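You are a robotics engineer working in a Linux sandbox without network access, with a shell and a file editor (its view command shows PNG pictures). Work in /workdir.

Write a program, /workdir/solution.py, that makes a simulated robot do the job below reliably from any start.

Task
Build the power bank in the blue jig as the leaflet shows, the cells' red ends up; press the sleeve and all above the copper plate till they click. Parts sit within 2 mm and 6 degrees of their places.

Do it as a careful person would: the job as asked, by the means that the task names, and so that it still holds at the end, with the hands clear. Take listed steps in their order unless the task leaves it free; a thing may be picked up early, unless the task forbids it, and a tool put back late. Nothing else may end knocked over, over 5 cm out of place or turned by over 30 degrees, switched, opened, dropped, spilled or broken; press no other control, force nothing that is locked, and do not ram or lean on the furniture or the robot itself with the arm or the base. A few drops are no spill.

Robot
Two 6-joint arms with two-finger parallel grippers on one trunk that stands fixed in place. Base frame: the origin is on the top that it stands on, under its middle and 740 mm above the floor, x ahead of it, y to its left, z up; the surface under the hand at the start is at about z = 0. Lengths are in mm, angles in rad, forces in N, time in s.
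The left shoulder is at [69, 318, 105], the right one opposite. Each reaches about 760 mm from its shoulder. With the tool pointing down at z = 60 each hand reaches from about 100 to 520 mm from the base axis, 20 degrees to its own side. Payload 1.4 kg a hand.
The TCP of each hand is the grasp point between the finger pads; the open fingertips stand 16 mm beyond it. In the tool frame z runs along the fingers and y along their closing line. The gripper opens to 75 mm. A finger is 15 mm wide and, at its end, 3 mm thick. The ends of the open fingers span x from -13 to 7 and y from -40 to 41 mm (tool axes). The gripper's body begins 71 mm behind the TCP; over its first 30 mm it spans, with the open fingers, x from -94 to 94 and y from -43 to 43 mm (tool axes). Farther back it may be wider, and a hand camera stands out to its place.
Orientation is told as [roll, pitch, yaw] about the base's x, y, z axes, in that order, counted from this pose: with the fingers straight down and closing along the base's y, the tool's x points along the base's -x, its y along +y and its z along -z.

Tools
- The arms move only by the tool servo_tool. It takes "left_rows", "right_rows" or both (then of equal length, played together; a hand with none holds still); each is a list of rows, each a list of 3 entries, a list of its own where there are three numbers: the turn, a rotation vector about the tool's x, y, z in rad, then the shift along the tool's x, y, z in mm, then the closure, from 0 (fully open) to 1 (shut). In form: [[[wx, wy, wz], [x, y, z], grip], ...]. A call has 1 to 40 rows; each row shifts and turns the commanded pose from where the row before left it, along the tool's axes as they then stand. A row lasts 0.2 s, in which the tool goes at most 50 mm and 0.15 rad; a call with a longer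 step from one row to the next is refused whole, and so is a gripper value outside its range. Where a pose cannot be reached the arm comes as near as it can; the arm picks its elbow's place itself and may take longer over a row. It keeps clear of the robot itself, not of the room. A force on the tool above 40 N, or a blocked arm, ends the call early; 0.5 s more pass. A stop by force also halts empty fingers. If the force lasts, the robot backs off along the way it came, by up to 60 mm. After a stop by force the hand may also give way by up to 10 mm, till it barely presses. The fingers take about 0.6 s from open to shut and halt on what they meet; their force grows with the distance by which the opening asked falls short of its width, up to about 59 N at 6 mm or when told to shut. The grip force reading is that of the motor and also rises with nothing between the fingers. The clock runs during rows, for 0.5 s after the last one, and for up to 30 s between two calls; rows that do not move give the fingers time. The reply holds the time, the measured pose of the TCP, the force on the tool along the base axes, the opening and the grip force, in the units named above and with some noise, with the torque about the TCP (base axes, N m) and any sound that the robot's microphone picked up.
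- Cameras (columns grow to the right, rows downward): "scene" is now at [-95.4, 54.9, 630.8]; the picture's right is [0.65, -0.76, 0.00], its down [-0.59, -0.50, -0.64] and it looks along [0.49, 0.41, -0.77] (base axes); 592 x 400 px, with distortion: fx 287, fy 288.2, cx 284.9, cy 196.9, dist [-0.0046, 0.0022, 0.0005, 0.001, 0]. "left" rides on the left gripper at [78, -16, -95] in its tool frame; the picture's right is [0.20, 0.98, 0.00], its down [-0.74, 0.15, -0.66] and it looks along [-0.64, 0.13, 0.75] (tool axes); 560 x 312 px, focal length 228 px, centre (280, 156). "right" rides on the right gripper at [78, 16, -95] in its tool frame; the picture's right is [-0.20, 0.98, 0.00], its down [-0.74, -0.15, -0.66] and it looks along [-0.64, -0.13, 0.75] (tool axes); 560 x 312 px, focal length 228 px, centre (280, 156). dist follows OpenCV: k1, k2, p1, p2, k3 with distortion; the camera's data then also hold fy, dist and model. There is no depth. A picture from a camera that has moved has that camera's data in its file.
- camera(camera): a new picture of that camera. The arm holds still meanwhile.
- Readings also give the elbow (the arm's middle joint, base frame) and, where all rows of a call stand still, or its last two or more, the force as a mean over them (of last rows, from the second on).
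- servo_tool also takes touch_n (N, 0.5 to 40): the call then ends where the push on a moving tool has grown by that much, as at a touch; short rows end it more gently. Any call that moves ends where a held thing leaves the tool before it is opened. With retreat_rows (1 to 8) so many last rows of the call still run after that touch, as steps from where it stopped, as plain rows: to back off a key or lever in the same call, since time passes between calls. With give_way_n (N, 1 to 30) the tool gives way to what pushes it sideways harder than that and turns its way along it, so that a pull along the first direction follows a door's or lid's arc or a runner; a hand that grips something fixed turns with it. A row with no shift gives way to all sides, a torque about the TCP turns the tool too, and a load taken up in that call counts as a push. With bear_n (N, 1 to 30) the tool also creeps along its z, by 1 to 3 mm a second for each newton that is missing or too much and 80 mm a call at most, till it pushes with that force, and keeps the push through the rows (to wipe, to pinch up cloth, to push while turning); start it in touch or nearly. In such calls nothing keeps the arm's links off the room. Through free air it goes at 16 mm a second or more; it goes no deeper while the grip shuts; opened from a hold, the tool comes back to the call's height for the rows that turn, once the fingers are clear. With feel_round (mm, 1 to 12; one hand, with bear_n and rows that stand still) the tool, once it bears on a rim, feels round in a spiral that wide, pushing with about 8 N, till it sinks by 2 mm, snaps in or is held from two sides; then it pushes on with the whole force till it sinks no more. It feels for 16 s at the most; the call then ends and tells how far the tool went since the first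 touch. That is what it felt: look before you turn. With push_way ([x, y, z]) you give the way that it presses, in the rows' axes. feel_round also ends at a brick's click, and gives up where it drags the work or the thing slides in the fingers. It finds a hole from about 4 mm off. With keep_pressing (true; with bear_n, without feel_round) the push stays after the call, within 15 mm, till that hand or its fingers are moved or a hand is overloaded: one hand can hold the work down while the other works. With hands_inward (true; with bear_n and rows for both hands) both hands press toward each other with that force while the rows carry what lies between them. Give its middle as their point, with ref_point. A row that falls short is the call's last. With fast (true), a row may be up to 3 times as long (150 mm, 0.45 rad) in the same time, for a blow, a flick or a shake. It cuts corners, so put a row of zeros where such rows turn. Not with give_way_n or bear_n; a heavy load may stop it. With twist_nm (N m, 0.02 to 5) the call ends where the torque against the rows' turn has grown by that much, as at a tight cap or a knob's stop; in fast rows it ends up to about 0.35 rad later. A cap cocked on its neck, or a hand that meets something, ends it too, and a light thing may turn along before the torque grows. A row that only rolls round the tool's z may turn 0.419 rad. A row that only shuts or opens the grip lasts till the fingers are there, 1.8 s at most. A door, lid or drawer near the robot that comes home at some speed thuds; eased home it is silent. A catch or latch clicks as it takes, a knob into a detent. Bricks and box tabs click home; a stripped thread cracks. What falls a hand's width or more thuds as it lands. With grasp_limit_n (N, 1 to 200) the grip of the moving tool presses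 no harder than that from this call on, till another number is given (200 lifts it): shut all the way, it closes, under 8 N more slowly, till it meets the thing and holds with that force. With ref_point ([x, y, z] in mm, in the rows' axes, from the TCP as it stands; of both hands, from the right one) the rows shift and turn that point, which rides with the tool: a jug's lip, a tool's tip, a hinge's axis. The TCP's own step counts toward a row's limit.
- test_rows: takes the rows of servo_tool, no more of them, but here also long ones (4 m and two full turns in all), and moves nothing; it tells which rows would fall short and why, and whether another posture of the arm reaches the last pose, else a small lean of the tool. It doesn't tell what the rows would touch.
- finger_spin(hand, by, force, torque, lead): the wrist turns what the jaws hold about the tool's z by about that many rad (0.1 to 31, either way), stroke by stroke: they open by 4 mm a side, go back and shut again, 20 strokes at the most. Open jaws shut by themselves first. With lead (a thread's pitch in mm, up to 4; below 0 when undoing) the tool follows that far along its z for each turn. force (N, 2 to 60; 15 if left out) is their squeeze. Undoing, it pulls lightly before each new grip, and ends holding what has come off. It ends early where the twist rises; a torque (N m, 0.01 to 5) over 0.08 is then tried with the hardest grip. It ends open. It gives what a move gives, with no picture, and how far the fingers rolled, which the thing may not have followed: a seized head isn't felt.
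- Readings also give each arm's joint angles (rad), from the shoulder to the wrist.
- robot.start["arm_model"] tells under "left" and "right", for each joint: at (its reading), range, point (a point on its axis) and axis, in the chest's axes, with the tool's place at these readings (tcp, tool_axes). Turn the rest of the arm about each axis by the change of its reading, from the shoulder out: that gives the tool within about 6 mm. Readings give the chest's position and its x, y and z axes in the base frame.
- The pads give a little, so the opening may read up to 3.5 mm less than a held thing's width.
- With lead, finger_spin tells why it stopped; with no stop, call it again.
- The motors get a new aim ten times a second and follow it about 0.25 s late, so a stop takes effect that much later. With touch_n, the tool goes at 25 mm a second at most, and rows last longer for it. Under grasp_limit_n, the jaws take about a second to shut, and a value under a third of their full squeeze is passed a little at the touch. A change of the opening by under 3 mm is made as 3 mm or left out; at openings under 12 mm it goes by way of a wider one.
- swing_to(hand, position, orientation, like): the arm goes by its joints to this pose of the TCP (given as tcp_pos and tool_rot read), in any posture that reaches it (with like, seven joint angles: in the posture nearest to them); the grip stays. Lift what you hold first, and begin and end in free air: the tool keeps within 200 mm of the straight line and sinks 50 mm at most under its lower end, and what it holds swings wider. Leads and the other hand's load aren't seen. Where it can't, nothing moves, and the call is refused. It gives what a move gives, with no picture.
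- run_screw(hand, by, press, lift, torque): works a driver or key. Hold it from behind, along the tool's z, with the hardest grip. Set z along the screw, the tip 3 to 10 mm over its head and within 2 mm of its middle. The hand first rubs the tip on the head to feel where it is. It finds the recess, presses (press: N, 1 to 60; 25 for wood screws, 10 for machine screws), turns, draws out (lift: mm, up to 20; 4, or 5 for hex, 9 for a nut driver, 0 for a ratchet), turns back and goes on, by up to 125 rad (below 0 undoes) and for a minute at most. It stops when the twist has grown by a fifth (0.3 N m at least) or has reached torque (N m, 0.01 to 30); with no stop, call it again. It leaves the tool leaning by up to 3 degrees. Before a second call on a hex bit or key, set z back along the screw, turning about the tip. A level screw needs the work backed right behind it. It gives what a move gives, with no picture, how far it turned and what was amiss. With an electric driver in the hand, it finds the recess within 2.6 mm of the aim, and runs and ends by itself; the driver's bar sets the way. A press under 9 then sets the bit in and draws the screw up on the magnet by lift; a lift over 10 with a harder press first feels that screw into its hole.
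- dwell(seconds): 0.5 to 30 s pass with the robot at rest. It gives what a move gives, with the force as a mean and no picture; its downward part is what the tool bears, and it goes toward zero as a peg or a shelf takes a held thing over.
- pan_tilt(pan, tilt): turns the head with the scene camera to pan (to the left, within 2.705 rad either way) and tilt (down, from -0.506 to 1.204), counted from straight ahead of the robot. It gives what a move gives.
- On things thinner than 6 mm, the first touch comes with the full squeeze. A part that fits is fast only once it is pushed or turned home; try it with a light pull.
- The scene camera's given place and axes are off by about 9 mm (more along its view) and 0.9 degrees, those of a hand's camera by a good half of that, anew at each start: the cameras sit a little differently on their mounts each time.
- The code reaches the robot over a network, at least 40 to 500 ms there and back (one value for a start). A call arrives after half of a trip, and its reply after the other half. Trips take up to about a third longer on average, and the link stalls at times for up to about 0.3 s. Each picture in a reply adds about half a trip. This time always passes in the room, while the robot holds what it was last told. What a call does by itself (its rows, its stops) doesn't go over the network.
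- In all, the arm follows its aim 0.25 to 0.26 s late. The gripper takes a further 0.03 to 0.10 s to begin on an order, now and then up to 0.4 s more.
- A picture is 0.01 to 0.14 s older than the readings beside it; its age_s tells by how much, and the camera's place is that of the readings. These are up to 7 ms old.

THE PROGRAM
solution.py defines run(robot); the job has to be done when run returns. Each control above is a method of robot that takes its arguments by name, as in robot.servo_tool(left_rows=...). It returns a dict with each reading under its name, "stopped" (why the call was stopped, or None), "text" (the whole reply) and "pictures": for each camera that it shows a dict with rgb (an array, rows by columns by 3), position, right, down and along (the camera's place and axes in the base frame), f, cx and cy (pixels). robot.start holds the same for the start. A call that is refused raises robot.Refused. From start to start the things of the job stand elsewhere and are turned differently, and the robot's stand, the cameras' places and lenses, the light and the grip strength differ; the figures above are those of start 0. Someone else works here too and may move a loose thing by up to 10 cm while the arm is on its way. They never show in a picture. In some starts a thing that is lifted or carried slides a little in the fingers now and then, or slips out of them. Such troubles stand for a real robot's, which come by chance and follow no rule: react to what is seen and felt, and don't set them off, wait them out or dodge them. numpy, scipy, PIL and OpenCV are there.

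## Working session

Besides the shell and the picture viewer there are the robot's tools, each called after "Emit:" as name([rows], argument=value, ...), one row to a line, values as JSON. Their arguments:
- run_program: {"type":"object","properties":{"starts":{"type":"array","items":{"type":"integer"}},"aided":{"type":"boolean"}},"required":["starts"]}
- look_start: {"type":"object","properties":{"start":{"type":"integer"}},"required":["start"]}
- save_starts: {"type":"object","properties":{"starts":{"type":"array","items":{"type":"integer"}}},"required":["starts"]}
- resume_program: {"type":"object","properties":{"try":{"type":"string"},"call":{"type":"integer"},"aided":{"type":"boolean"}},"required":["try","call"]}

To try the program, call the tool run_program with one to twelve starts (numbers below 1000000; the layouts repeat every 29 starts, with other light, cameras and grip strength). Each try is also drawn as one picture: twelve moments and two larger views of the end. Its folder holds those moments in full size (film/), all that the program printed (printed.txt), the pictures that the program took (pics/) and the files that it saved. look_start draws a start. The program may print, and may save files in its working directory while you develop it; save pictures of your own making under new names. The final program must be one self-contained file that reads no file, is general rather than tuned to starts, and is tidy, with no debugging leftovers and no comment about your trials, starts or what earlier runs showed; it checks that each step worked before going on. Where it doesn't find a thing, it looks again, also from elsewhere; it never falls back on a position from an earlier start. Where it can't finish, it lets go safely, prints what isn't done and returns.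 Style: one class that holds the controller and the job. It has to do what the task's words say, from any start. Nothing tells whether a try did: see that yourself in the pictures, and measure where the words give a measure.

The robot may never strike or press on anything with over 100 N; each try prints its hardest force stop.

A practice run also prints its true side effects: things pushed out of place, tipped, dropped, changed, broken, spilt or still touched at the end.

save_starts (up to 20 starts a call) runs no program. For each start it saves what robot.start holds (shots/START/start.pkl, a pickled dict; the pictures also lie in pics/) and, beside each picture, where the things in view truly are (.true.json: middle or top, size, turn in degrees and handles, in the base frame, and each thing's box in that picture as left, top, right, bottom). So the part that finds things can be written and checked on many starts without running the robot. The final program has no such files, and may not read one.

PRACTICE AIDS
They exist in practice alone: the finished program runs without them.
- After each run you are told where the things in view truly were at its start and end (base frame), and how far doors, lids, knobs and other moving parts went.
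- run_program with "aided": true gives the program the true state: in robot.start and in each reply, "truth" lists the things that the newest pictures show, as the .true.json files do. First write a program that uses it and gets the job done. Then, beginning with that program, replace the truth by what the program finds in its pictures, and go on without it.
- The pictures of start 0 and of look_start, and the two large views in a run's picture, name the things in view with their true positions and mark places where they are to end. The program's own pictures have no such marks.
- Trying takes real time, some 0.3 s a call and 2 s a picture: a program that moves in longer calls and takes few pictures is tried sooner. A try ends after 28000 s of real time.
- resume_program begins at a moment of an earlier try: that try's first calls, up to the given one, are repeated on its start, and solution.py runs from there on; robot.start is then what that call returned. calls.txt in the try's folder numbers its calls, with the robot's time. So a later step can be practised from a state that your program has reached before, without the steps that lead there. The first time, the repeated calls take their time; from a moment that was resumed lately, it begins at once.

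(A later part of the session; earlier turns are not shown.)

```bash
cd /workdir && ls && wc -l src/*.py
```

```text
dev
pics
runs
shots
solution.py
src
start0
tools
view
   108 src/00_head.py
   129 src/05_shapes.py
    21 src/08_class.py
   157 src/10_arms.py
   368 src/20_vision.py
   241 src/30_motion.py
   427 src/40_survey.py
   181 src/45_plan.py
   319 src/50_hands.py
    67 src/60_job.py
     3 src/90_run.py
  2021 total
```

```bash
cd /workdir && cat src/00_head.py src/05_shapes.py src/08_class.py
```

```text
"""Builds the power bank in the blue jig, as its leaflet shows.

The arms' readings are some degrees off, so the program first calibrates each arm on
pictures of the jig. From then on it finds every part by fitting a model of its edges
to the hand camera's picture, and guides part and seat together by the same means.
Lengths are in mm, angles in rad, poses are 4 x 4 matrices in the base frame.
"""
import itertools
from types import SimpleNamespace as Record

import cv2
import numpy as np
from scipy.spatial.transform import Rotation

X, Y, Z = np.eye(3)
DOWN = np.diag([-1.0, 1.0, -1.0])
SIDE = {"left": -1, "right": 1}
JOINT_LOW = np.array([-2.583, -1.535, 0.035, -1.535, 0.035, -2.059])
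JOINT_HIGH = np.array([3.019, 2.059, 3.054, 1.535, 3.106, 2.059])
LINKS = np.array([[20, 0, 0], [0, 0, 264], [-60, 0, 245], [0, 0, 74], [0, 0, 0], [44, 0, 166.35]])
# An arm's errors: six joint offsets, four joints' sag under the hand, the whole arm's shift,
# the camera's turn and the camera's shift.
ERRORS = 19
ERROR_MEAN = np.r_[np.zeros(6), np.radians([0.12, 0, 0.5, 0.5]), np.zeros(9)]
ERROR_SPREAD = np.r_[np.radians([1.5, 1.5, 1.5, 3, 2.5, 2.5, 0.1, 0.1, 0.15, 0.25]), 13, 10, 8,
                     np.radians([0.5] * 3), 5, 5, 5]
JOINT_PLAY = np.radians([0.11, 0.08, 0.08, 0.1, 0.1, 0.1])
PARK = np.array([0, -0.45, 1.05, 1.3, 1.57, 0])
CRUISE = 80  # above every loose thing
FRICTION = np.radians(0.2)  # by which a joint trails its command
STIFFNESS = np.array([80, 80, 80, 10, 10, 10]) * 1000  # N mm to the rad


def turn(vector):
    return cv2.Rodrigues(np.asarray(vector, float))[0]


def turn_of(matrix):
    return Rotation.from_matrix(matrix[:3, :3]).as_rotvec()


def pose(place=(0, 0, 0), axes=np.eye(3)):
    matrix = np.eye(4)
    matrix[:3, :3], matrix[:3, 3] = axes, place
    return matrix


def flat(x, y, z=0.0, yaw=0.0):
    return pose((x, y, z), turn(Z * yaw))


def raised(matrix, height):
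    return pose(Z * height) @ matrix


def inverse(matrix):
    return pose(-matrix[:3, :3].T @ matrix[:3, 3], matrix[:3, :3].T)


def carry(matrix, points):
    return np.asarray(points) @ matrix[:3, :3].T + matrix[:3, 3]


def nudge(matrix, twist):
    """Turns a pose about its own origin by twist[:3] and shifts it by twist[3:]."""
    return pose(matrix[:3, 3] + twist[3:], turn(twist[:3]) @ matrix[:3, :3])


def gap(first, second):
    """The twist that nudges the first pose onto the second."""
    return np.r_[turn_of(second[:3, :3] @ first[:3, :3].T), second[:3, 3] - first[:3, 3]]


def yaw_of(matrix):
    return np.arctan2(matrix[1, 0], matrix[0, 0])


def wrap(angle, period=2 * np.pi):
    return (angle + period / 2) % period - period / 2


def norm(vectors):
    return np.sqrt(np.einsum("...i,...i", vectors, vectors, dtype=float))


def unit(vectors):
    return vectors / (norm(vectors)[..., None] + 1e-12)


def spread(tilt, yaw, across, height):
    """Covariance of a twist, from standard deviations in degrees and mm."""
    return np.diag(np.r_[np.radians([tilt, tilt, yaw]), across, across, height] ** 2)


def block(colour, length, width, low, high, x=0.0, y=0.0, corner=0.0, kind="solid"):
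    """One layer of a shape: a rounded rectangle that is solid, a hole or only a mark."""
    return Record(colour=colour, length=length, width=width, low=low, high=high, x=x, y=y,
                  corner=corner, kind=kind)


def disc(colour, diameter, low, high, x=0.0, y=0.0, kind="solid"):
    return block(colour, diameter, diameter, low, high, x, y, diameter / 2, kind)


def mirrored(x, y):
    return sorted({(a * x, b * y) for a in (-1, 1) for b in (-1, 1)})


# Colours as ranges of log(red / green), log(blue / green) and log brightness against the table.
COLOURS = {
    "blue": ((-0.75, -0.13), (0.10, 0.60), (-1.5, 0.7)),
    "print": ((-0.60, -0.06), (0.04, 0.45), (-1.5, 0.7)),
    "orange": ((0.42, 1.30), (-1.30, -0.33), (-1.5, 0.6)),
    "copper": ((0.31, 1.00), (-0.90, -0.28), (-1.2, 0.6)),
    "green": ((-1.80, -0.22), (-0.65, -0.08), (-1.6, 0.5)),
    "red": ((0.45, 1.80), (-0.25, 0.25), (-2.2, 0.5)),
    "cyan": ((-1.20, -0.20), (-0.02, 0.30), (-0.6, 1.0)),
    "glass": ((-1.10, 0.15), (-0.15, 0.40), (-3.0, 0.1)),
    "black": ((-0.15, 0.22), (-0.22, 0.20), (-3.0, -0.55)),
    "grey": ((-0.05, 0.07), (-0.07, 0.08), (-1.4, 0.6)),
    "white": ((-0.08, 0.15), (-0.18, 0.08), (0.25, 1.5)),
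    "steel": ((-0.12, 0.20), (-0.22, 0.12), (-0.8, 1.5)),
    "yellow": ((-0.05, 0.35), (-1.20, -0.25), (-0.6, 1.5)),
    "slate": ((-0.12, 0.10), (-0.12, 0.15), (-2.0, -0.1)),
    "wood": ((0.10, 0.32), (-0.48, -0.18), (-1.0, 0.6)),
    "paper": ((0.0, 0.14), (-0.18, 0.0), (0.15, 1.5)),
    "glint": ((-0.30, 0.20), (-0.60, 0.25), (0.22, 3.0)),
    "finger": ((-0.20, 0.35), (-0.30, 0.20), (-3.0, -0.40)),
}
# The least tint, the sum of the first two, of colours that differ from the mat by little else.
TINTS = {"grey": -0.035, "paper": -0.05, "white": -0.075, "glint": -0.085}
COLOUR_TABLE = np.array([ranges + ((TINTS.get(name, -9), 9),) for name, ranges in COLOURS.items()], np.float32)
NEUTRAL = ("black", "grey", "white", "glint")
GRID = 4  # cells of a height map to the mm
SPACING = 1.6  # between the samples of an edge
SURE = 0.5  # the proof that settles a thing
LEAFLET_LEAN = 0.52
BLEED = 0.25  # pixels by which blur may swell or shrink an outline
EDGE = 0.07  # the contrast at which an edge counts by half

# A finger's sections from the tip up: z, front x, back x, inner and outer y from the pad's plane.
FINGER = np.array([[16, 7, -4.9, 0, 2.8], [-10.5, 6.9, -28.2, 0.7, 7.6], [-42, 7, -57.3, 3, 20.6],
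                   [-60, 7.5, -90, 3.5, 24], [-71, 8, -94, 3.5, 24]])
HEEL = (-94, -46)  # back x and z of a finger's carriage
TIP = np.array([1.0, 0, 17])  # midway between the fingertips
# Balls that cover the rest of the hand: centre in the tool frame and radius.
PALM = np.array([(x, y, -88, 20) for x in (-74, -42, -10) for y in (-42, -14, 14, 42)]
                + [(78, -14, -95, 19), (78, 14, -95, 19), (40, 0, -110, 22), (0, 0, -120, 25),
                   (-44, 0, -125, 40), (-44, 0, -166, 42)])

# Each shape stands on z = 0 with its length along x.
SHAPES = {
    "jig": [block("blue", 134.5, 78.0, 0, 10.5, corner=5.0)]
    + [block("blue", 16.0, 4.4, 10.5, 13.5, x, y) for x, y in mirrored(47.1, 31.2)]
    + [block("blue", 4.4, 16.0, 10.5, 13.5, x, y) for x, y in mirrored(53.1, 25.1)]
    + [disc("steel", 5.4, 11.7, 11.7, x, y, "mark") for x, y in mirrored(62.2, 33.2)],
    "bottom cap": [block("orange", 100, 56, 0, 6.0, corner=3.8),
                   block("orange", 90.0, 46.0, 2.3, 6.0, kind="hole")]
    + [block("orange", 2.2, 47.0, 6.0, 10.2, x, y) for x, y in mirrored(46.1, 0)]
    + [block("orange", 28.0, 2.2, 6.0, 10.2, x, y) for x, y in mirrored(31.0, 24.1)],
    "spring plate": [block("white", 89.0, 45.0, 0, 1.0, corner=2)]
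    + [disc("steel", 11.0, 1.5, 1.5, x, y, "mark") for x, y in mirrored(10.8, 10.8) + mirrored(32.4, 10.8)],
    "cell frame": [block("black", 89.0, 45.3, 0, 38.0, corner=1.3)]
    + [disc("black", 19.1, 0, 38.0, x, y, "hole") for x, y in mirrored(10.8, 10.8) + mirrored(32.4, 10.8)]
    + [disc("black", 4.8, 38.0, 74, x, y) for x, y in mirrored(21.6, 0)],
    "cell": [disc("green", 17.8, 0, 65), disc("red", 13.7, 65, 65, kind="mark"),
             disc("steel", 8.0, 65, 65, kind="mark")],
    "sleeve": [block("grey", 100, 56, 0, 62.0, corner=3.9), block("grey", 94.4, 50.4, 62.0, 65.0),
               block("grey", 90.5, 46.5, 0, 65.0, kind="hole")],
    "copper plate": [block("copper", 88.7, 44.7, 0, 1.3, corner=1), block("black", 24.0, 19.9, 1.3, 7.0)]
    + [disc("copper", 5.5, 0, 1.3, x, y, "hole") for x, y in mirrored(21.6, 0)]
    + [disc("steel", 6.9, 1.3, 1.3, x, y, "mark") for x, y in mirrored(32.4, 10.8)]
    + [block("black", 5.4, 20.0, 1.3, 7.0, x, y) for x, y in mirrored(37.8, 0)]
    + [block("black", 2.3, 20.0, 1.3, 9.0, x, y) for x, y in mirrored(42.0, 0)]
    + [block("black", 8.0, 2.3, 1.3, 9.0, x, y) for x, y in mirrored(32.1, 21.5)],
    "board": [block("print", 80, 40, 0, 1.6, corner=2)]
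    + [block("steel", size + wall, size + wall, 1.6, 4.0, x, y, kind=kind)
       for size, x, y in ((21.3, -25.1, 0), (14.3, 5.1, 8.1), (11.3, 11.1, -10.0))
       for wall, kind in ((1.7, "solid"), (0, "hole"))]
    + [block("steel", 5.3, 12.8, 1.6, 10.0, 30.7, y) for y in (-8.0, 8.0)],
    "top cap": [block("orange", 100, 56, 0, 25.0, corner=3.8),
                disc("orange", 22.0, 23, 25.0, -25.1, 0, "hole"),
                disc("orange", 14.9, 23, 25.0, 5.1, 8.2, "hole"),
                disc("orange", 11.9, 23, 25.0, 11.1, -9.9, "hole"),
                block("orange", 8.1, 31.2, 23, 25.0, 30.8, 0, kind="hole")],
    "port cover": [block("black", 13.0, 35.0, 5.5, 8.0, corner=3.0), block("black", 7.4, 30.4, 0, 5.5)],
    "indicator": [disc("black", 20.0, 0, 12.0), disc("cyan", 15.6, 12.0, 12.0, kind="mark"),
                  disc("glass", 11.2, 12.0, 12.0, kind="mark")],
    "torch": [disc("steel", 13.0, 0, 12.0), disc("yellow", 7.0, 12.0, 12.0, kind="mark")],
    "button": [disc("red", 10.0, 0, 14.0)],
    "rack": [block("wood", 180.0, 88.0, 0, 20.0)]
    + [disc("wood", 20.1, 2, 20.0, x, y, "hole") for x, y in mirrored(23.0, 23.0) + mirrored(69.0, 23.0)],
    "tray": [block("wood", 180.0, 220.0, 0, 8.0)],
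    "next tray": [block("wood", 150.0, 220.0, 0, 8.0)],
    "foot": [block("slate", 70.0, 200.0, 0, 3.0, corner=6.0)]
    + [disc("slate", 6.2, 0, 3.0, x, y, "hole") for x, y in mirrored(20, 50) + mirrored(20, 90)],
    "post": [disc("finger", 84, 0, 400)],
}


def kind_of(turns, level, cues, width, tip, on, seat, entry, click=False):
    """What the job needs to know of a part.

    turns: in how many ways round it fits (0: any); level: the height at which it is kept;
    cues: colour, height and size of the patches that give it away;
    width: across which it is held; tip: the fingertips' height on it;
    on, seat: the part that guides it and its place on that; entry: how deep it is guided."""
    return Record(turns=turns, level=level, cues=cues, width=width, tip=tip, on=on, seat=seat,
                  entry=entry, click=click)


# The parts in the order of the leaflet.
PARTS = {
    "bottom cap": kind_of(2, 0, [("orange", 4, 75)], 56, 1.5, "jig", (0, 0, 12.0), 3.5),
    "spring plate": kind_of(2, 16, [("white", 1, 62)], 45, -1.2, "bottom cap", (0, 0, 2.6), 7.6),
    "cell frame": kind_of(2, 0, [("black", 25, 80)], 45.3, 20, "bottom cap", (0, 0, 3.7), 6.5),
    "cell": kind_of(0, 0, [("red", 65, 9), ("green", 32, 30)], 18.3, 53, "cell frame", (0, 0, 4.0), 34.0),
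    "sleeve": kind_of(2, 0, [("grey", 35, 85)], 56, 40, "bottom cap", (0, 0, 6.0), 4.2, True),
    "copper plate": kind_of(2, 16, [("copper", 1, 50)], 44.7, -1.5, "cell frame", (0, 0, 69.4), 5.6),
    "board": kind_of(1, 16, [("blue", 2, 45)], 40, -2.5, "copper plate", (0, 0, 7.0), 2.4, True),
    "button": kind_of(0, 0, [("red", 7, 12)], 10, 5, "board", (11.1, -10, 1.6), 2.4, True),
    "torch": kind_of(0, 0, [("glint", 12, 10)], 13, 4.5, "board", (5.1, 8.1, 1.6), 2.4, True),
    "indicator": kind_of(0, 0, [("cyan", 12, 9), ("black", 7, 18)], 20, 4.5, "board", (-25.1, 0, 1.6), 2.4, True),
    "top cap": kind_of(1, 0, [("orange", 18, 80)], 56, 9, "sleeve", (0, 0, 62.0), 3.6, True),
    "port cover": kind_of(2, 16, [("black", 7, 22)], 13, 4.3, "top cap", (30.8, 0, 19.5), 5.5, True),
}
HOLES = [(x, y, 0) for x in (-32.4, -10.8, 10.8, 32.4) for y in (10.8, -10.8)]  # of the cell frame
BEARERS = ("jig", "bottom cap", "rack", "tray", "foot")  # on which small parts may lie
GRIP = 55
LIGHT = 2.5  # the force with which a part is rubbed on its seat
RUBS = ((2, 6, 8), (8, 9, 8), (8, 7, 6), (6, 5, 4), (4, 2, 0))  # radii of the turns, call by call
YAW_TRIALS = np.radians([0, 0.6, -0.6, 0, 1.2, -1.2])
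PUSHES = (7, 13, 19, 24, 28, 31, 33, 33)
RAISING = {48: 2, 53: 1, 58: 0, 63: 0, 68: 1}  # tilts from a lying part's axis, and what speaks against them
PLAN_LIMIT = 80


class PowerBank:
    """The controller of both arms and the job that they do."""

    def __init__(self, robot):
        self.robot = robot
        self.chance = np.random.default_rng(0)
        self.models = {name: self.model_of(layers) for name, layers in SHAPES.items()}
        self.skin = self.finger_points()
        self.arms = {name: Record(name=name, base=np.array([60.0, -300 * side, 0]), errors=ERROR_MEAN.copy(),
                                  slot=ERRORS * (side > 0), sag=np.zeros(6), slack=np.zeros(6),
                                  grip=0.0, held=None, last=None, studied=False)
                     for name, side in SIDE.items()}
        self.casts, self.views, self.sightings, self.things, self.walls = {}, [], [], [], []
        self.count, self.jig, self.doubt = 0, None, np.diag(np.tile(ERROR_SPREAD, 2) ** 2)
        self.busy, self.table, self.interest = None, np.zeros((0, 3)), np.zeros(0)
        self.stack, self.failures, self.clicks = [], [], 0
        self.read(robot.start)
        for name, arm in self.arms.items():
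            self.lose_track(arm)
            arm.mount = inverse(arm.told) @ self.view_of(name, robot.start["pictures"][name]).told
```

```bash
cd /workdir && cat src/10_arms.py src/30_motion.py
```

```text
    # ------------------------------------------------------------------ arms

    @staticmethod
    def chain(arm, joints):
        """Where an arm's joints are, their axes, and the pose of its tool."""
        side = SIDE[arm.name]
        place, axes, points, ways = np.array([60.0, -300 * side, 105]), np.eye(3), [], []
        for angle, axis, link in zip(joints - (0, 0, 0, 0, np.pi / 2, 0),
                                     (side * Z, Y, Y, Y, side * X, side * Z), LINKS):
            points.append(place)
            ways.append(axes @ axis)
            axes = axes @ turn(axis * angle)
            place = place + axes @ link
        return np.array(points), np.array(ways), pose(place, axes)

    @staticmethod
    def joints_for(arm, tool):
        """The joint angles that put an ideal arm's tool at a pose; None if it is too far."""
        side = SIDE[arm.name]
        wrist = tool[:3, 3] - tool[:3, :3] @ LINKS[5] - (60, -300 * side, 105)
        heading = np.arctan2(wrist[1], wrist[0])
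        axes = turn(-Z * heading) @ tool[:3, :3]
        pitch = np.arctan2(axes[0, 2], axes[2, 2]) % (2 * np.pi)
        out, up = norm(wrist[:2]) - 20 - 74 * np.sin(pitch), wrist[2] - 74 * np.cos(pitch)
        upper, fore = norm(LINKS[1:3])
        cosine = (out ** 2 + up ** 2 - upper ** 2 - fore ** 2) / (2 * upper * fore)
        if abs(cosine) > 1:
            return None
        bend = np.arccos(cosine)
        shoulder = np.arctan2(out, up) - np.arctan2(fore * np.sin(bend), upper + fore * cosine)
        elbow = bend + np.arctan2(60, 245)
        return np.array([side * heading, shoulder, elbow, pitch - shoulder - elbow,
                         np.pi / 2 - side * np.arcsin(axes[1, 2]), side * np.arctan2(axes[1, 0], axes[1, 1])])

    def loads(self, arm, joints):
        """The levers, in dm, with which the hand's weight pulls on the second to fifth joint."""
        points, ways, tool = self.chain(arm, joints)
        return (np.cross(carry(tool, (-19, 0, -100)) - points, -Z) * ways).sum(1)[1:5] / 100

    def errors_at(self, arm, joints):
        return arm.errors[:6] + np.r_[0, arm.errors[6:10] * self.loads(arm, joints), 0]

    def true_chain(self, arm, joints):
        """The joints' places and axes and the tool's pose as they truly are at these readings."""
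        points, ways, tool = self.chain(arm, joints + self.errors_at(arm, joints))
        return points + arm.errors[10:13], ways, pose(arm.errors[10:13]) @ tool

    def tool_at(self, arm, joints):
        return self.true_chain(arm, joints)[2]

    def reach(self, arm, tool, margin=0.05):
        """The readings at which the tool truly has this pose; None beyond the joints' range."""
        true = self.joints_for(arm, pose(-arm.errors[10:13]) @ tool)
        if true is None or (true < JOINT_LOW).any() or (true > JOINT_HIGH).any():
            return None
        joints = true - self.errors_at(arm, true - arm.errors[:6])
        return joints if min((joints - JOINT_LOW).min(), (JOINT_HIGH - joints).min()) > margin else None

    @staticmethod
    def mount_of(arm):
        return nudge(arm.mount, arm.errors[13:])

    def place_view(self, view):
        """Gives a hand camera's view its pose by what is now known of the arm's errors."""
        arm = self.arms[view.camera]
        view.tool = self.tool_at(arm, view.joints)
        view.pose = view.tool @ self.mount_of(arm)

    def levers(self, arm, joints, origin):
        """The twist about an origin that each of the arm's errors gives to what its camera sees."""
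        points, ways, tool = self.true_chain(arm, joints)
        by_joint = np.c_[ways, np.cross(ways, origin - points)]
        axes, eye = tool[:3, :3].T, carry(tool, self.mount_of(arm)[:3, 3])
        return np.vstack([by_joint, by_joint[1:5] * self.loads(arm, joints)[:, None], np.eye(6)[3:],
                          np.c_[axes, np.cross(axes, origin - eye)], np.c_[np.zeros((3, 3)), axes]]).T

    def play_in(self, arm, joints, origin):
        """The covariance of what no calibration explains, as a twist about an origin."""
        levers = self.levers(arm, joints, origin)[:, :6] * JOINT_PLAY
        return levers @ levers.T + spread(0.1, 0.1, 0.3, 0.3)

    def doubt_in(self, view, thing):
        """The covariance of the twist from where a view should show a thing to where it does."""
        arm, origin = self.arms[view.camera], thing.pose[:3, 3]
        slopes, columns = self.levers(arm, view.joints, origin), arm.slot + np.arange(ERRORS)
        if thing.slot:
            slopes, columns = np.c_[slopes, -np.eye(6)[:, 2:]], np.r_[columns, thing.slot + np.arange(4)]
        own = spread(thing.wobble, 0.3, 0.3, 0.1) if thing.slot or thing.free < 1 else spread(thing.wobble, 5 + 4 * thing.wobble, 10 if thing.built else 2.5, thing.loft)
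        return slopes @ self.doubt[np.ix_(columns, columns)] @ slopes.T + self.play_in(arm, view.joints, origin) + own

    def note(self, view, thing, found):
        """Keeps a fit of a thing at rest, or with None of the fingers, for the calibration."""
        doubt = np.linalg.inv(found.weight + np.linalg.inv(spread(30, 100, 100, 100)))
        doubt += spread(max(thing.wobble, 0.2), 0.2, 0.2, 0.2) if thing else spread(0.3, 0.3, 0.3, 0.5)
        if not view.seen:
            self.sightings.append(Record(arm=self.arms[view.camera], joints=view.joints, seen=view.seen))
        view.seen.append(Record(thing=thing, local=inverse(view.pose) @ found.pose, weight=np.linalg.inv(doubt),
                                trust=1.0))

    def equations(self, sighting):
        """One picture's share of the normal equations, with the arm's play in it taken out."""
        arm = sighting.arm
        tool = self.tool_at(arm, sighting.joints)
        camera, levers = tool @ self.mount_of(arm), self.levers(arm, sighting.joints, tool[:3, 3])
        count = len(sighting.seen)
        slopes, misses = np.zeros((count, 6, 6 + ERRORS + 4 * count)), np.zeros((count, 6))
        columns = list(arm.slot + np.arange(ERRORS))
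        for index, seen in enumerate(sighting.seen):
            place, shift = camera @ seen.local, np.eye(6)
            shift[3:, :3] = np.cross(place[:3, 3] - tool[:3, 3], np.eye(3))
            if seen.thing:
                slopes[index, :, :6 + ERRORS] = np.c_[shift, shift @ levers]
                slopes[index, 2:, 6 + ERRORS + 4 * index:][:, :4] = -np.eye(4)
            else:
                slopes[index, :, ERRORS:6 + ERRORS] = shift @ levers[:, -6:]
            misses[index] = gap(place, seen.thing.pose if seen.thing else tool)
            columns += list((seen.thing.slot if seen.thing else 0) + np.arange(4))
        weights = np.array([seen.weight for seen in sighting.seen])
        weighed = slopes.transpose(0, 2, 1) @ weights * np.array([seen.trust for seen in sighting.seen])[:, None, None]
        normal, pull = (weighed @ slopes).sum(0), (weighed @ misses[..., None]).sum(0)[:, 0]
        play = np.linalg.inv(normal[:6, :6] + np.linalg.inv(self.play_in(arm, sighting.joints, tool[:3, 3])))
        for seen, rest, weight in zip(sighting.seen, misses - slopes[..., :6] @ play @ pull[:6], weights):
            seen.misfit = rest @ weight @ rest
        return (np.array(columns), normal[6:, 6:] - normal[6:, :6] @ play @ normal[:6, 6:],
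                pull[6:] - normal[6:, :6] @ play @ pull[:6])

    def calibrate(self, rounds=2):
        """Finds the arms' errors and the things' places that best explain all sightings."""
        for sighting in self.sightings:
            sighting.seen[:] = [seen for seen in sighting.seen if not seen.thing or seen.thing.proof >= 0]
        self.sightings = [sighting for sighting in self.sightings if sighting.seen]
        all_seen = [seen for sighting in self.sightings for seen in sighting.seen]
        things = list({seen.thing.number: seen.thing for seen in all_seen if seen.thing}.values())
        for thing in self.things:
            thing.slot = None
        for index, thing in enumerate(things):
            thing.slot = 2 * ERRORS + 4 * index
        prior = np.r_[ERROR_SPREAD, ERROR_SPREAD, np.ravel([(thing.free / 100, thing.free, thing.free, thing.loft) for thing in things])] ** -2.0
        back = inverse(self.jig.pose)
        for number in range(rounds):
            normal = np.diag(prior)
            pull = prior * np.r_[np.ravel([ERROR_MEAN - arm.errors for arm in self.arms.values()]),
                                 np.ravel([(0, 0, 0, thing.level - thing.pose[2, 3]) for thing in things])]
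            for columns, own_normal, own_pull in map(self.equations, self.sightings):
                np.add.at(normal, np.ix_(columns, columns), own_normal)
                np.add.at(pull, columns, own_pull)
            self.doubt = np.linalg.inv(normal)
            step = self.doubt @ pull
            for arm in self.arms.values():
                arm.errors = arm.errors + step[arm.slot:][:ERRORS]
            for thing in things:
                thing.pose = nudge(thing.pose, np.r_[0, 0, step[thing.slot:][:4]])
            for seen in all_seen if number else []:
                seen.trust = 1 / (1 + seen.misfit / 15)
        for thing in self.stack[1:]:
            thing.pose = self.jig.pose @ back @ thing.pose

    # ------------------------------------------------------------------ room

    @staticmethod
    def boxes_of(layers):
        """A shape as boxes: pose, half sizes, corner radius. A wide hollow leaves four walls."""
        hollow = [k for k in layers if k.kind == "hole" and k.length > 60 and k.low > 0]
        solids = [k for k in layers if k.kind == "solid"]
        for hole in hollow:
            body = solids.pop(0)
            end, side = (body.length - hole.length) / 2, (body.width - hole.width) / 2
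            solids += [block("", end, body.width, 0, body.high, x) for x, _ in mirrored((body.length - end) / 2, 0)]
            solids += [block("", body.length, side, 0, body.high, 0, y) for _, y in mirrored(0, (body.width - side) / 2)]
        return [(pose((k.x, k.y, (k.low + k.high) / 2)), np.array([k.length, k.width, k.high - k.low]) / 2, k.corner)
                for k in solids]

    @staticmethod
    def rod(start, end, radius):
        along = unit(end - start)
        across = unit(np.cross(along, (0.1, 0.9, 0.4)))
        place = pose((start + end) / 2, np.c_[across, np.cross(along, across), along])
        return place, np.array([radius, radius, norm(end - start) / 2 + radius]), radius

    def body_of(self, arm):
        """Boxes round an arm while it is parked."""
        points, _, tool = self.true_chain(arm, PARK)
        return [self.rod(points[k], points[k + 1], 48) for k in (1, 2, 3)] + [
            (tool @ pose((-20, 0, -135)), np.array([75, 75, 75]), 20),
            (tool @ pose((75, 0, -100)), np.array([25, 35, 25]), 0),
            (tool @ pose((-25, 0, -25)), np.array([35, 55, 42]), 0)]

    def fixtures(self, arm):
        """Boxes for the mast, the arms' posts, the other arm, the wall and the leaflets."""
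        boxes = [(pose((0, 0, 350)), (35, 35, 350), 35), (pose((0, 0, 8)), (55, 55, 14), 55)] + self.walls
        for other in self.arms.values():
            boxes += [(pose(other.base + Z * 22), (38, 38, 22), 38), (pose(other.base + Z * 100), (52, 52, 58), 45)]
            boxes += [] if other is arm else self.body_of(other)
        return boxes

    @staticmethod
    def boxes(boxes):
        places, halves, corners = (np.array(column, float) for column in zip(*boxes))
        return Record(backs=np.linalg.inv(places), halves=halves, corners=corners)

    def obstacles(self, arm, skip=()):
        """All that an arm has to keep off, but for the table, as arrays for `distances`."""
        return self.boxes(self.fixtures(arm) + [(thing.pose @ place, half, corner) for thing in self.things if thing not in skip
                                                for place, half, corner in self.models[thing.name].boxes])

    @staticmethod
    def measure(boxes, points, chosen=slice(None)):
        """The signed distance of each point (columns) from each box (rows)."""
        backs, corners = boxes.backs[chosen], boxes.corners[chosen, None]
        beyond = np.abs(points @ backs[:, :3, :3].transpose(0, 2, 1) + backs[:, None, :3, 3]) - boxes.halves[chosen, None]
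        long, wide, high = beyond[..., 0] + corners, beyond[..., 1] + corners, beyond[..., 2]
        side = np.hypot(np.maximum(long, 0), np.maximum(wide, 0)) + np.minimum(np.maximum(long, wide), 0) - corners
        return np.hypot(np.maximum(side, 0), np.maximum(high, 0)) + np.minimum(np.maximum(side, high), 0)

    def distances(self, boxes, balls):
        """How near the balls (rows of centre and radius) come to each box that is in their range."""
        near = (self.measure(boxes, balls[::12, :3]) - balls[::12, 3]).min(1) < 70
        return np.r_[(self.measure(boxes, balls[:, :3], near) - balls[:, 3]).min(1, initial=99), 99]

    @staticmethod
    def finger_points():
        """Points on one finger's skin, densest at the tip."""
        points = []
        for level in (17, 14, 10, 5, 0, -5, -11, -18, -27, -36, HEEL[1], -58, -69):
            front, back, inner, outer = (np.interp(1 - level, -FINGER[:, 0], FINGER[:, k]) for k in range(1, 5))
            back = HEEL[0] if level <= HEEL[1] else back
            count = int((front - back) / (3.5 + (17 - level) / 7)) + 2
            points += [(x, y, level) for x in np.linspace(front, back, count) for y in (inner, outer)]
        return np.array(points)

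    def balls_of(self, arm, joints, opening, load=None):
        """Balls that cover the forearm, the hand and its load, which is a name and a pose in the tool."""
        points, _, tool = self.true_chain(arm, joints)
        finger = self.skin + Y * opening / 2
        local = [finger, finger * (1, -1, 1)] + ([carry(load[1], self.models[load[0]].skin)] if load else [])
        fine = carry(tool, np.vstack(local))
        links = np.linspace(points[2], points[3], 6)
        axis = unit(np.cross(np.cross(points[3] - points[2], points[4] - points[3]), points[4] - points[3]))
        return np.vstack([np.c_[links, np.full(6, 45)], np.c_[points[4] + np.outer((-1, 0, 1), axis) * 45, [38] * 3],
                          np.c_[carry(tool, PALM[:, :3]), PALM[:, 3]], np.c_[fine, np.zeros(len(fine))]])

    def room(self, arm, joints, boxes, floor=0.0):
        """The clearance of an arm, with its fingers and load as they are, at other readings."""
        balls = self.balls_of(arm, joints, arm.opening, arm.held)
        return min(self.distances(boxes, balls).min(), (balls[:, 2] - balls[:, 3]).min() - floor)

    def slop(self, arm):
        """How far the fingertips may be from where the calibration puts them."""
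        levers = self.levers(arm, arm.joints, self.tool_at(arm, arm.joints)[:3, 3])[3:, :13]
        return 2 * np.trace(levers @ self.doubt[arm.slot:, arm.slot:][:13, :13] @ levers.T) ** 0.5

    def lifted(self, arm, tool, height):
        """The tool's pose higher up, leaning out as far as it must; None if there is no such pose."""
        outward = unit((tool[:3, 3] - arm.base) * (1, 1, 0))
        leaned = (nudge(raised(tool, height), k * np.r_[np.cross(outward, Z) * 0.04, -1.5 * outward]) for k in range(8))
        return next((place for place in leaned if self.reach(arm, place, 0.01) is not None), None)

    def lowest(self, arm, joints):
        balls = self.balls_of(arm, joints, arm.opening, arm.held)
        return (balls[:, 2] - balls[:, 3]).min()

    def climb(self, arm, joints, height):
        """Readings that raise the hand till all of it and of its load is above a height, or None."""
        path, tool = [joints], self.tool_at(arm, joints)
        while (missing := height - self.lowest(arm, path[-1])) >= 1:
            tool = self.lifted(arm, tool, min(missing, 12))
            if tool is None or len(path) > 25:
                return None
            path.append(self.reach(arm, tool, 0.01))
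        return path

    @staticmethod
    def line(start, end):
        """Readings evenly spaced from one posture to another, the first left out."""
        count = int(np.abs((end - start) * (1, 1, 0.8, 0.6, 0.5, 0.5)).max() / 0.015) + 1
        return list(np.linspace(start, end, count + 1)[1:])

    def thin(self, arm, path, step):
        """As few readings of a path as keep each row under a step; the first is left out."""
        tools = [self.chain(arm, joints)[2] for joints in path]
        kept, last = [], tools[0]
        for joints, tool, following in zip(path[1:], tools[1:], tools[2:]):
            twist = gap(last, following)
            if max(norm(twist[:3]) * 320, norm(twist[3:])) > step:
                kept, last = kept + [joints], tool
        return kept + path[1:][-1:]

    def route(self, arm, goal):
        """A free path to a posture: up, across above all loose things and down. None if there is none."""
        boxes, slop = self.obstacles(arm), min(self.slop(arm), 30)

        def free(path, margin, floor=-50.0):
            return all(self.room(arm, joints, boxes, floor) > margin for joints in path)

        for height in CRUISE + slop + np.array([12, 45, 80]):
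            ends = [self.climb(arm, joints, height) for joints in (arm.joints, goal)]
            if None in ends or not all(free(end[1:], min(self.room(arm, end[0], boxes), 5) - 2) for end in ends):
                continue
            start, end = ends[0][-1], ends[1][-1]
            margin = min(6 + slop, *(self.room(arm, joints, boxes, CRUISE) - 1 for joints in (start, end)))
            for attempt in range(25):
                via = (start + end) / 2 + attempt ** 0.5 * self.chance.normal(0, 0.07, 6) * (1, 1, 1, 1, 1, 2)
                via = np.clip(via, JOINT_LOW + 0.03, JOINT_HIGH - 0.03)
                across = self.line(start, via) + self.line(via, end)
                if free(across[::-2], margin, CRUISE):
                    up, down = self.thin(arm, ends[0], 26), self.thin(arm, ends[1][::-1], 26)
                    return up + up[-1:] + self.thin(arm, [start] + across, 42) + [end][:len(down)] + down
        return None

    # ------------------------------------------------------------------ motion

    def read(self, reply):
        self.clicks += any(sound in str(reply.get("heard")) for sound in ("snap", "click"))
        for name, arm in self.arms.items():
            axes = Rotation.from_euler("xyz", reply[f"{name}_tool_rot"]).as_matrix() @ DOWN
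            arm.told = pose(reply[f"{name}_tcp_pos"], axes)
            arm.joints, arm.opening = self.joints_for(arm, arm.told), reply[f"{name}_opening"]

    def servo(self, arm, orders, **options):
        """Commands a series of poses; False if they were cut short.

        Rows count to 0.1 mm, so each makes up for the last one's rounding."""
        rows = []
        for order in orders:
            twist = gap(arm.order, order)
            for left in range(int(max(norm(twist[:3]) / 0.148, norm(twist[3:]) / 49)) + 1, 0, -1):
                spin, shift = gap(arm.order, order).reshape(2, 3) @ arm.order[:3, :3] / left
                rows.append([spin.round(4).tolist(), shift.round(1).tolist(), arm.grip])
                arm.order = arm.order @ pose(rows[-1][1], turn(rows[-1][0]))
        for first in range(0, len(rows), 40):
            reply = self.robot.servo_tool(**{f"{arm.name}_rows": rows[first:first + 40]}, **options)
            self.read(reply)
            if reply["stopped"] or any("out of reach" in key for key in reply):
                self.lose_track(arm)
                return False
        return True

    @staticmethod
    def lose_track(arm):
        """Takes the readings for the commanded pose, which is no longer known."""
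        arm.order, arm.goal, arm.slack, arm.tracked, arm.trust = arm.told, arm.joints, np.zeros(6), False, 1.0

    def regain_track(self, arm):
        """Makes the commanded pose known again by naming one outright; the hand must be in free air."""
        place = arm.told[:3, 3].round(1)
        angles = Rotation.from_matrix(arm.told[:3, :3] @ DOWN).as_euler("xyz").round(3)
        try:
            reply = self.robot.swing_to(hand=arm.name, position=place.tolist(), orientation=angles.tolist(),
                                        like=np.insert(arm.joints, 2, 0).tolist())
        except self.robot.Refused:
            return
        self.read(reply)
        self.lose_track(arm)
        if not reply["stopped"]:
            arm.order, arm.tracked = pose(place, Rotation.from_euler("xyz", angles).as_matrix() @ DOWN), True
            arm.goal, arm.sag, arm.trust = self.joints_for(arm, arm.order), np.zeros(6), 0.5

    def follow(self, arm, path, free=True, **options):
        """Plays a path of readings, with commands that lead them by the joints' friction and sag.

        The sag is learnt from paths that end in free air. Returns whether it ran to its end."""
        arm.trust = 0.5 if np.abs(path[-1] - arm.goal).max() > 0.2 else max(0.2, arm.trust / (1 + arm.trust))
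        orders = []
        for joints in path:
            arm.slack = np.clip(arm.slack + 2 * (joints - arm.goal), -FRICTION, FRICTION)
            arm.goal = joints
            orders.append(self.chain(arm, np.clip(joints + arm.slack + arm.sag, JOINT_LOW + 0.01, JOINT_HIGH - 0.01))[2])
        if not self.servo(arm, orders, **options):
            return False
        arm.sag = arm.sag + free * arm.trust * np.clip(arm.goal - arm.joints, -0.02, 0.02)
        return True

    def glide(self, arm, tool, step=10.0, **options):
        """Takes the tool straight to a true pose; False if that is out of reach or it is stopped."""
        start = self.tool_at(arm, arm.goal)
        twist = gap(start, tool)
        count = int(max(norm(twist[:3]) * 150, norm(twist[3:])) / step) + 1
        path = [self.reach(arm, nudge(start, twist * k / count), 0.0) for k in range(1, count + 1)]
        return all(joints is not None for joints in path) and self.follow(arm, path, **options)

    def set_fingers(self, arm, opening, **options):
        arm.grip = float(np.clip(1 - opening / 75, 0, 1))
        return self.servo(arm, [arm.order], **options)

    def travel(self, arm, goal):
        """Takes the arm to a posture by a free path; False if there is none or it is stopped."""
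        path = self.route(arm, goal)
        if path is None or not self.follow(arm, path):
            return False
        if not arm.tracked:
            self.regain_track(arm)
        return True

    def park(self, arm):
        if np.abs(arm.joints - PARK).max() > 0.05 and not (arm.studied and self.travel(arm, PARK)):
            self.follow(arm, self.thin(arm, [arm.joints] + self.line(arm.joints, PARK), 42))
            self.regain_track(arm)
```

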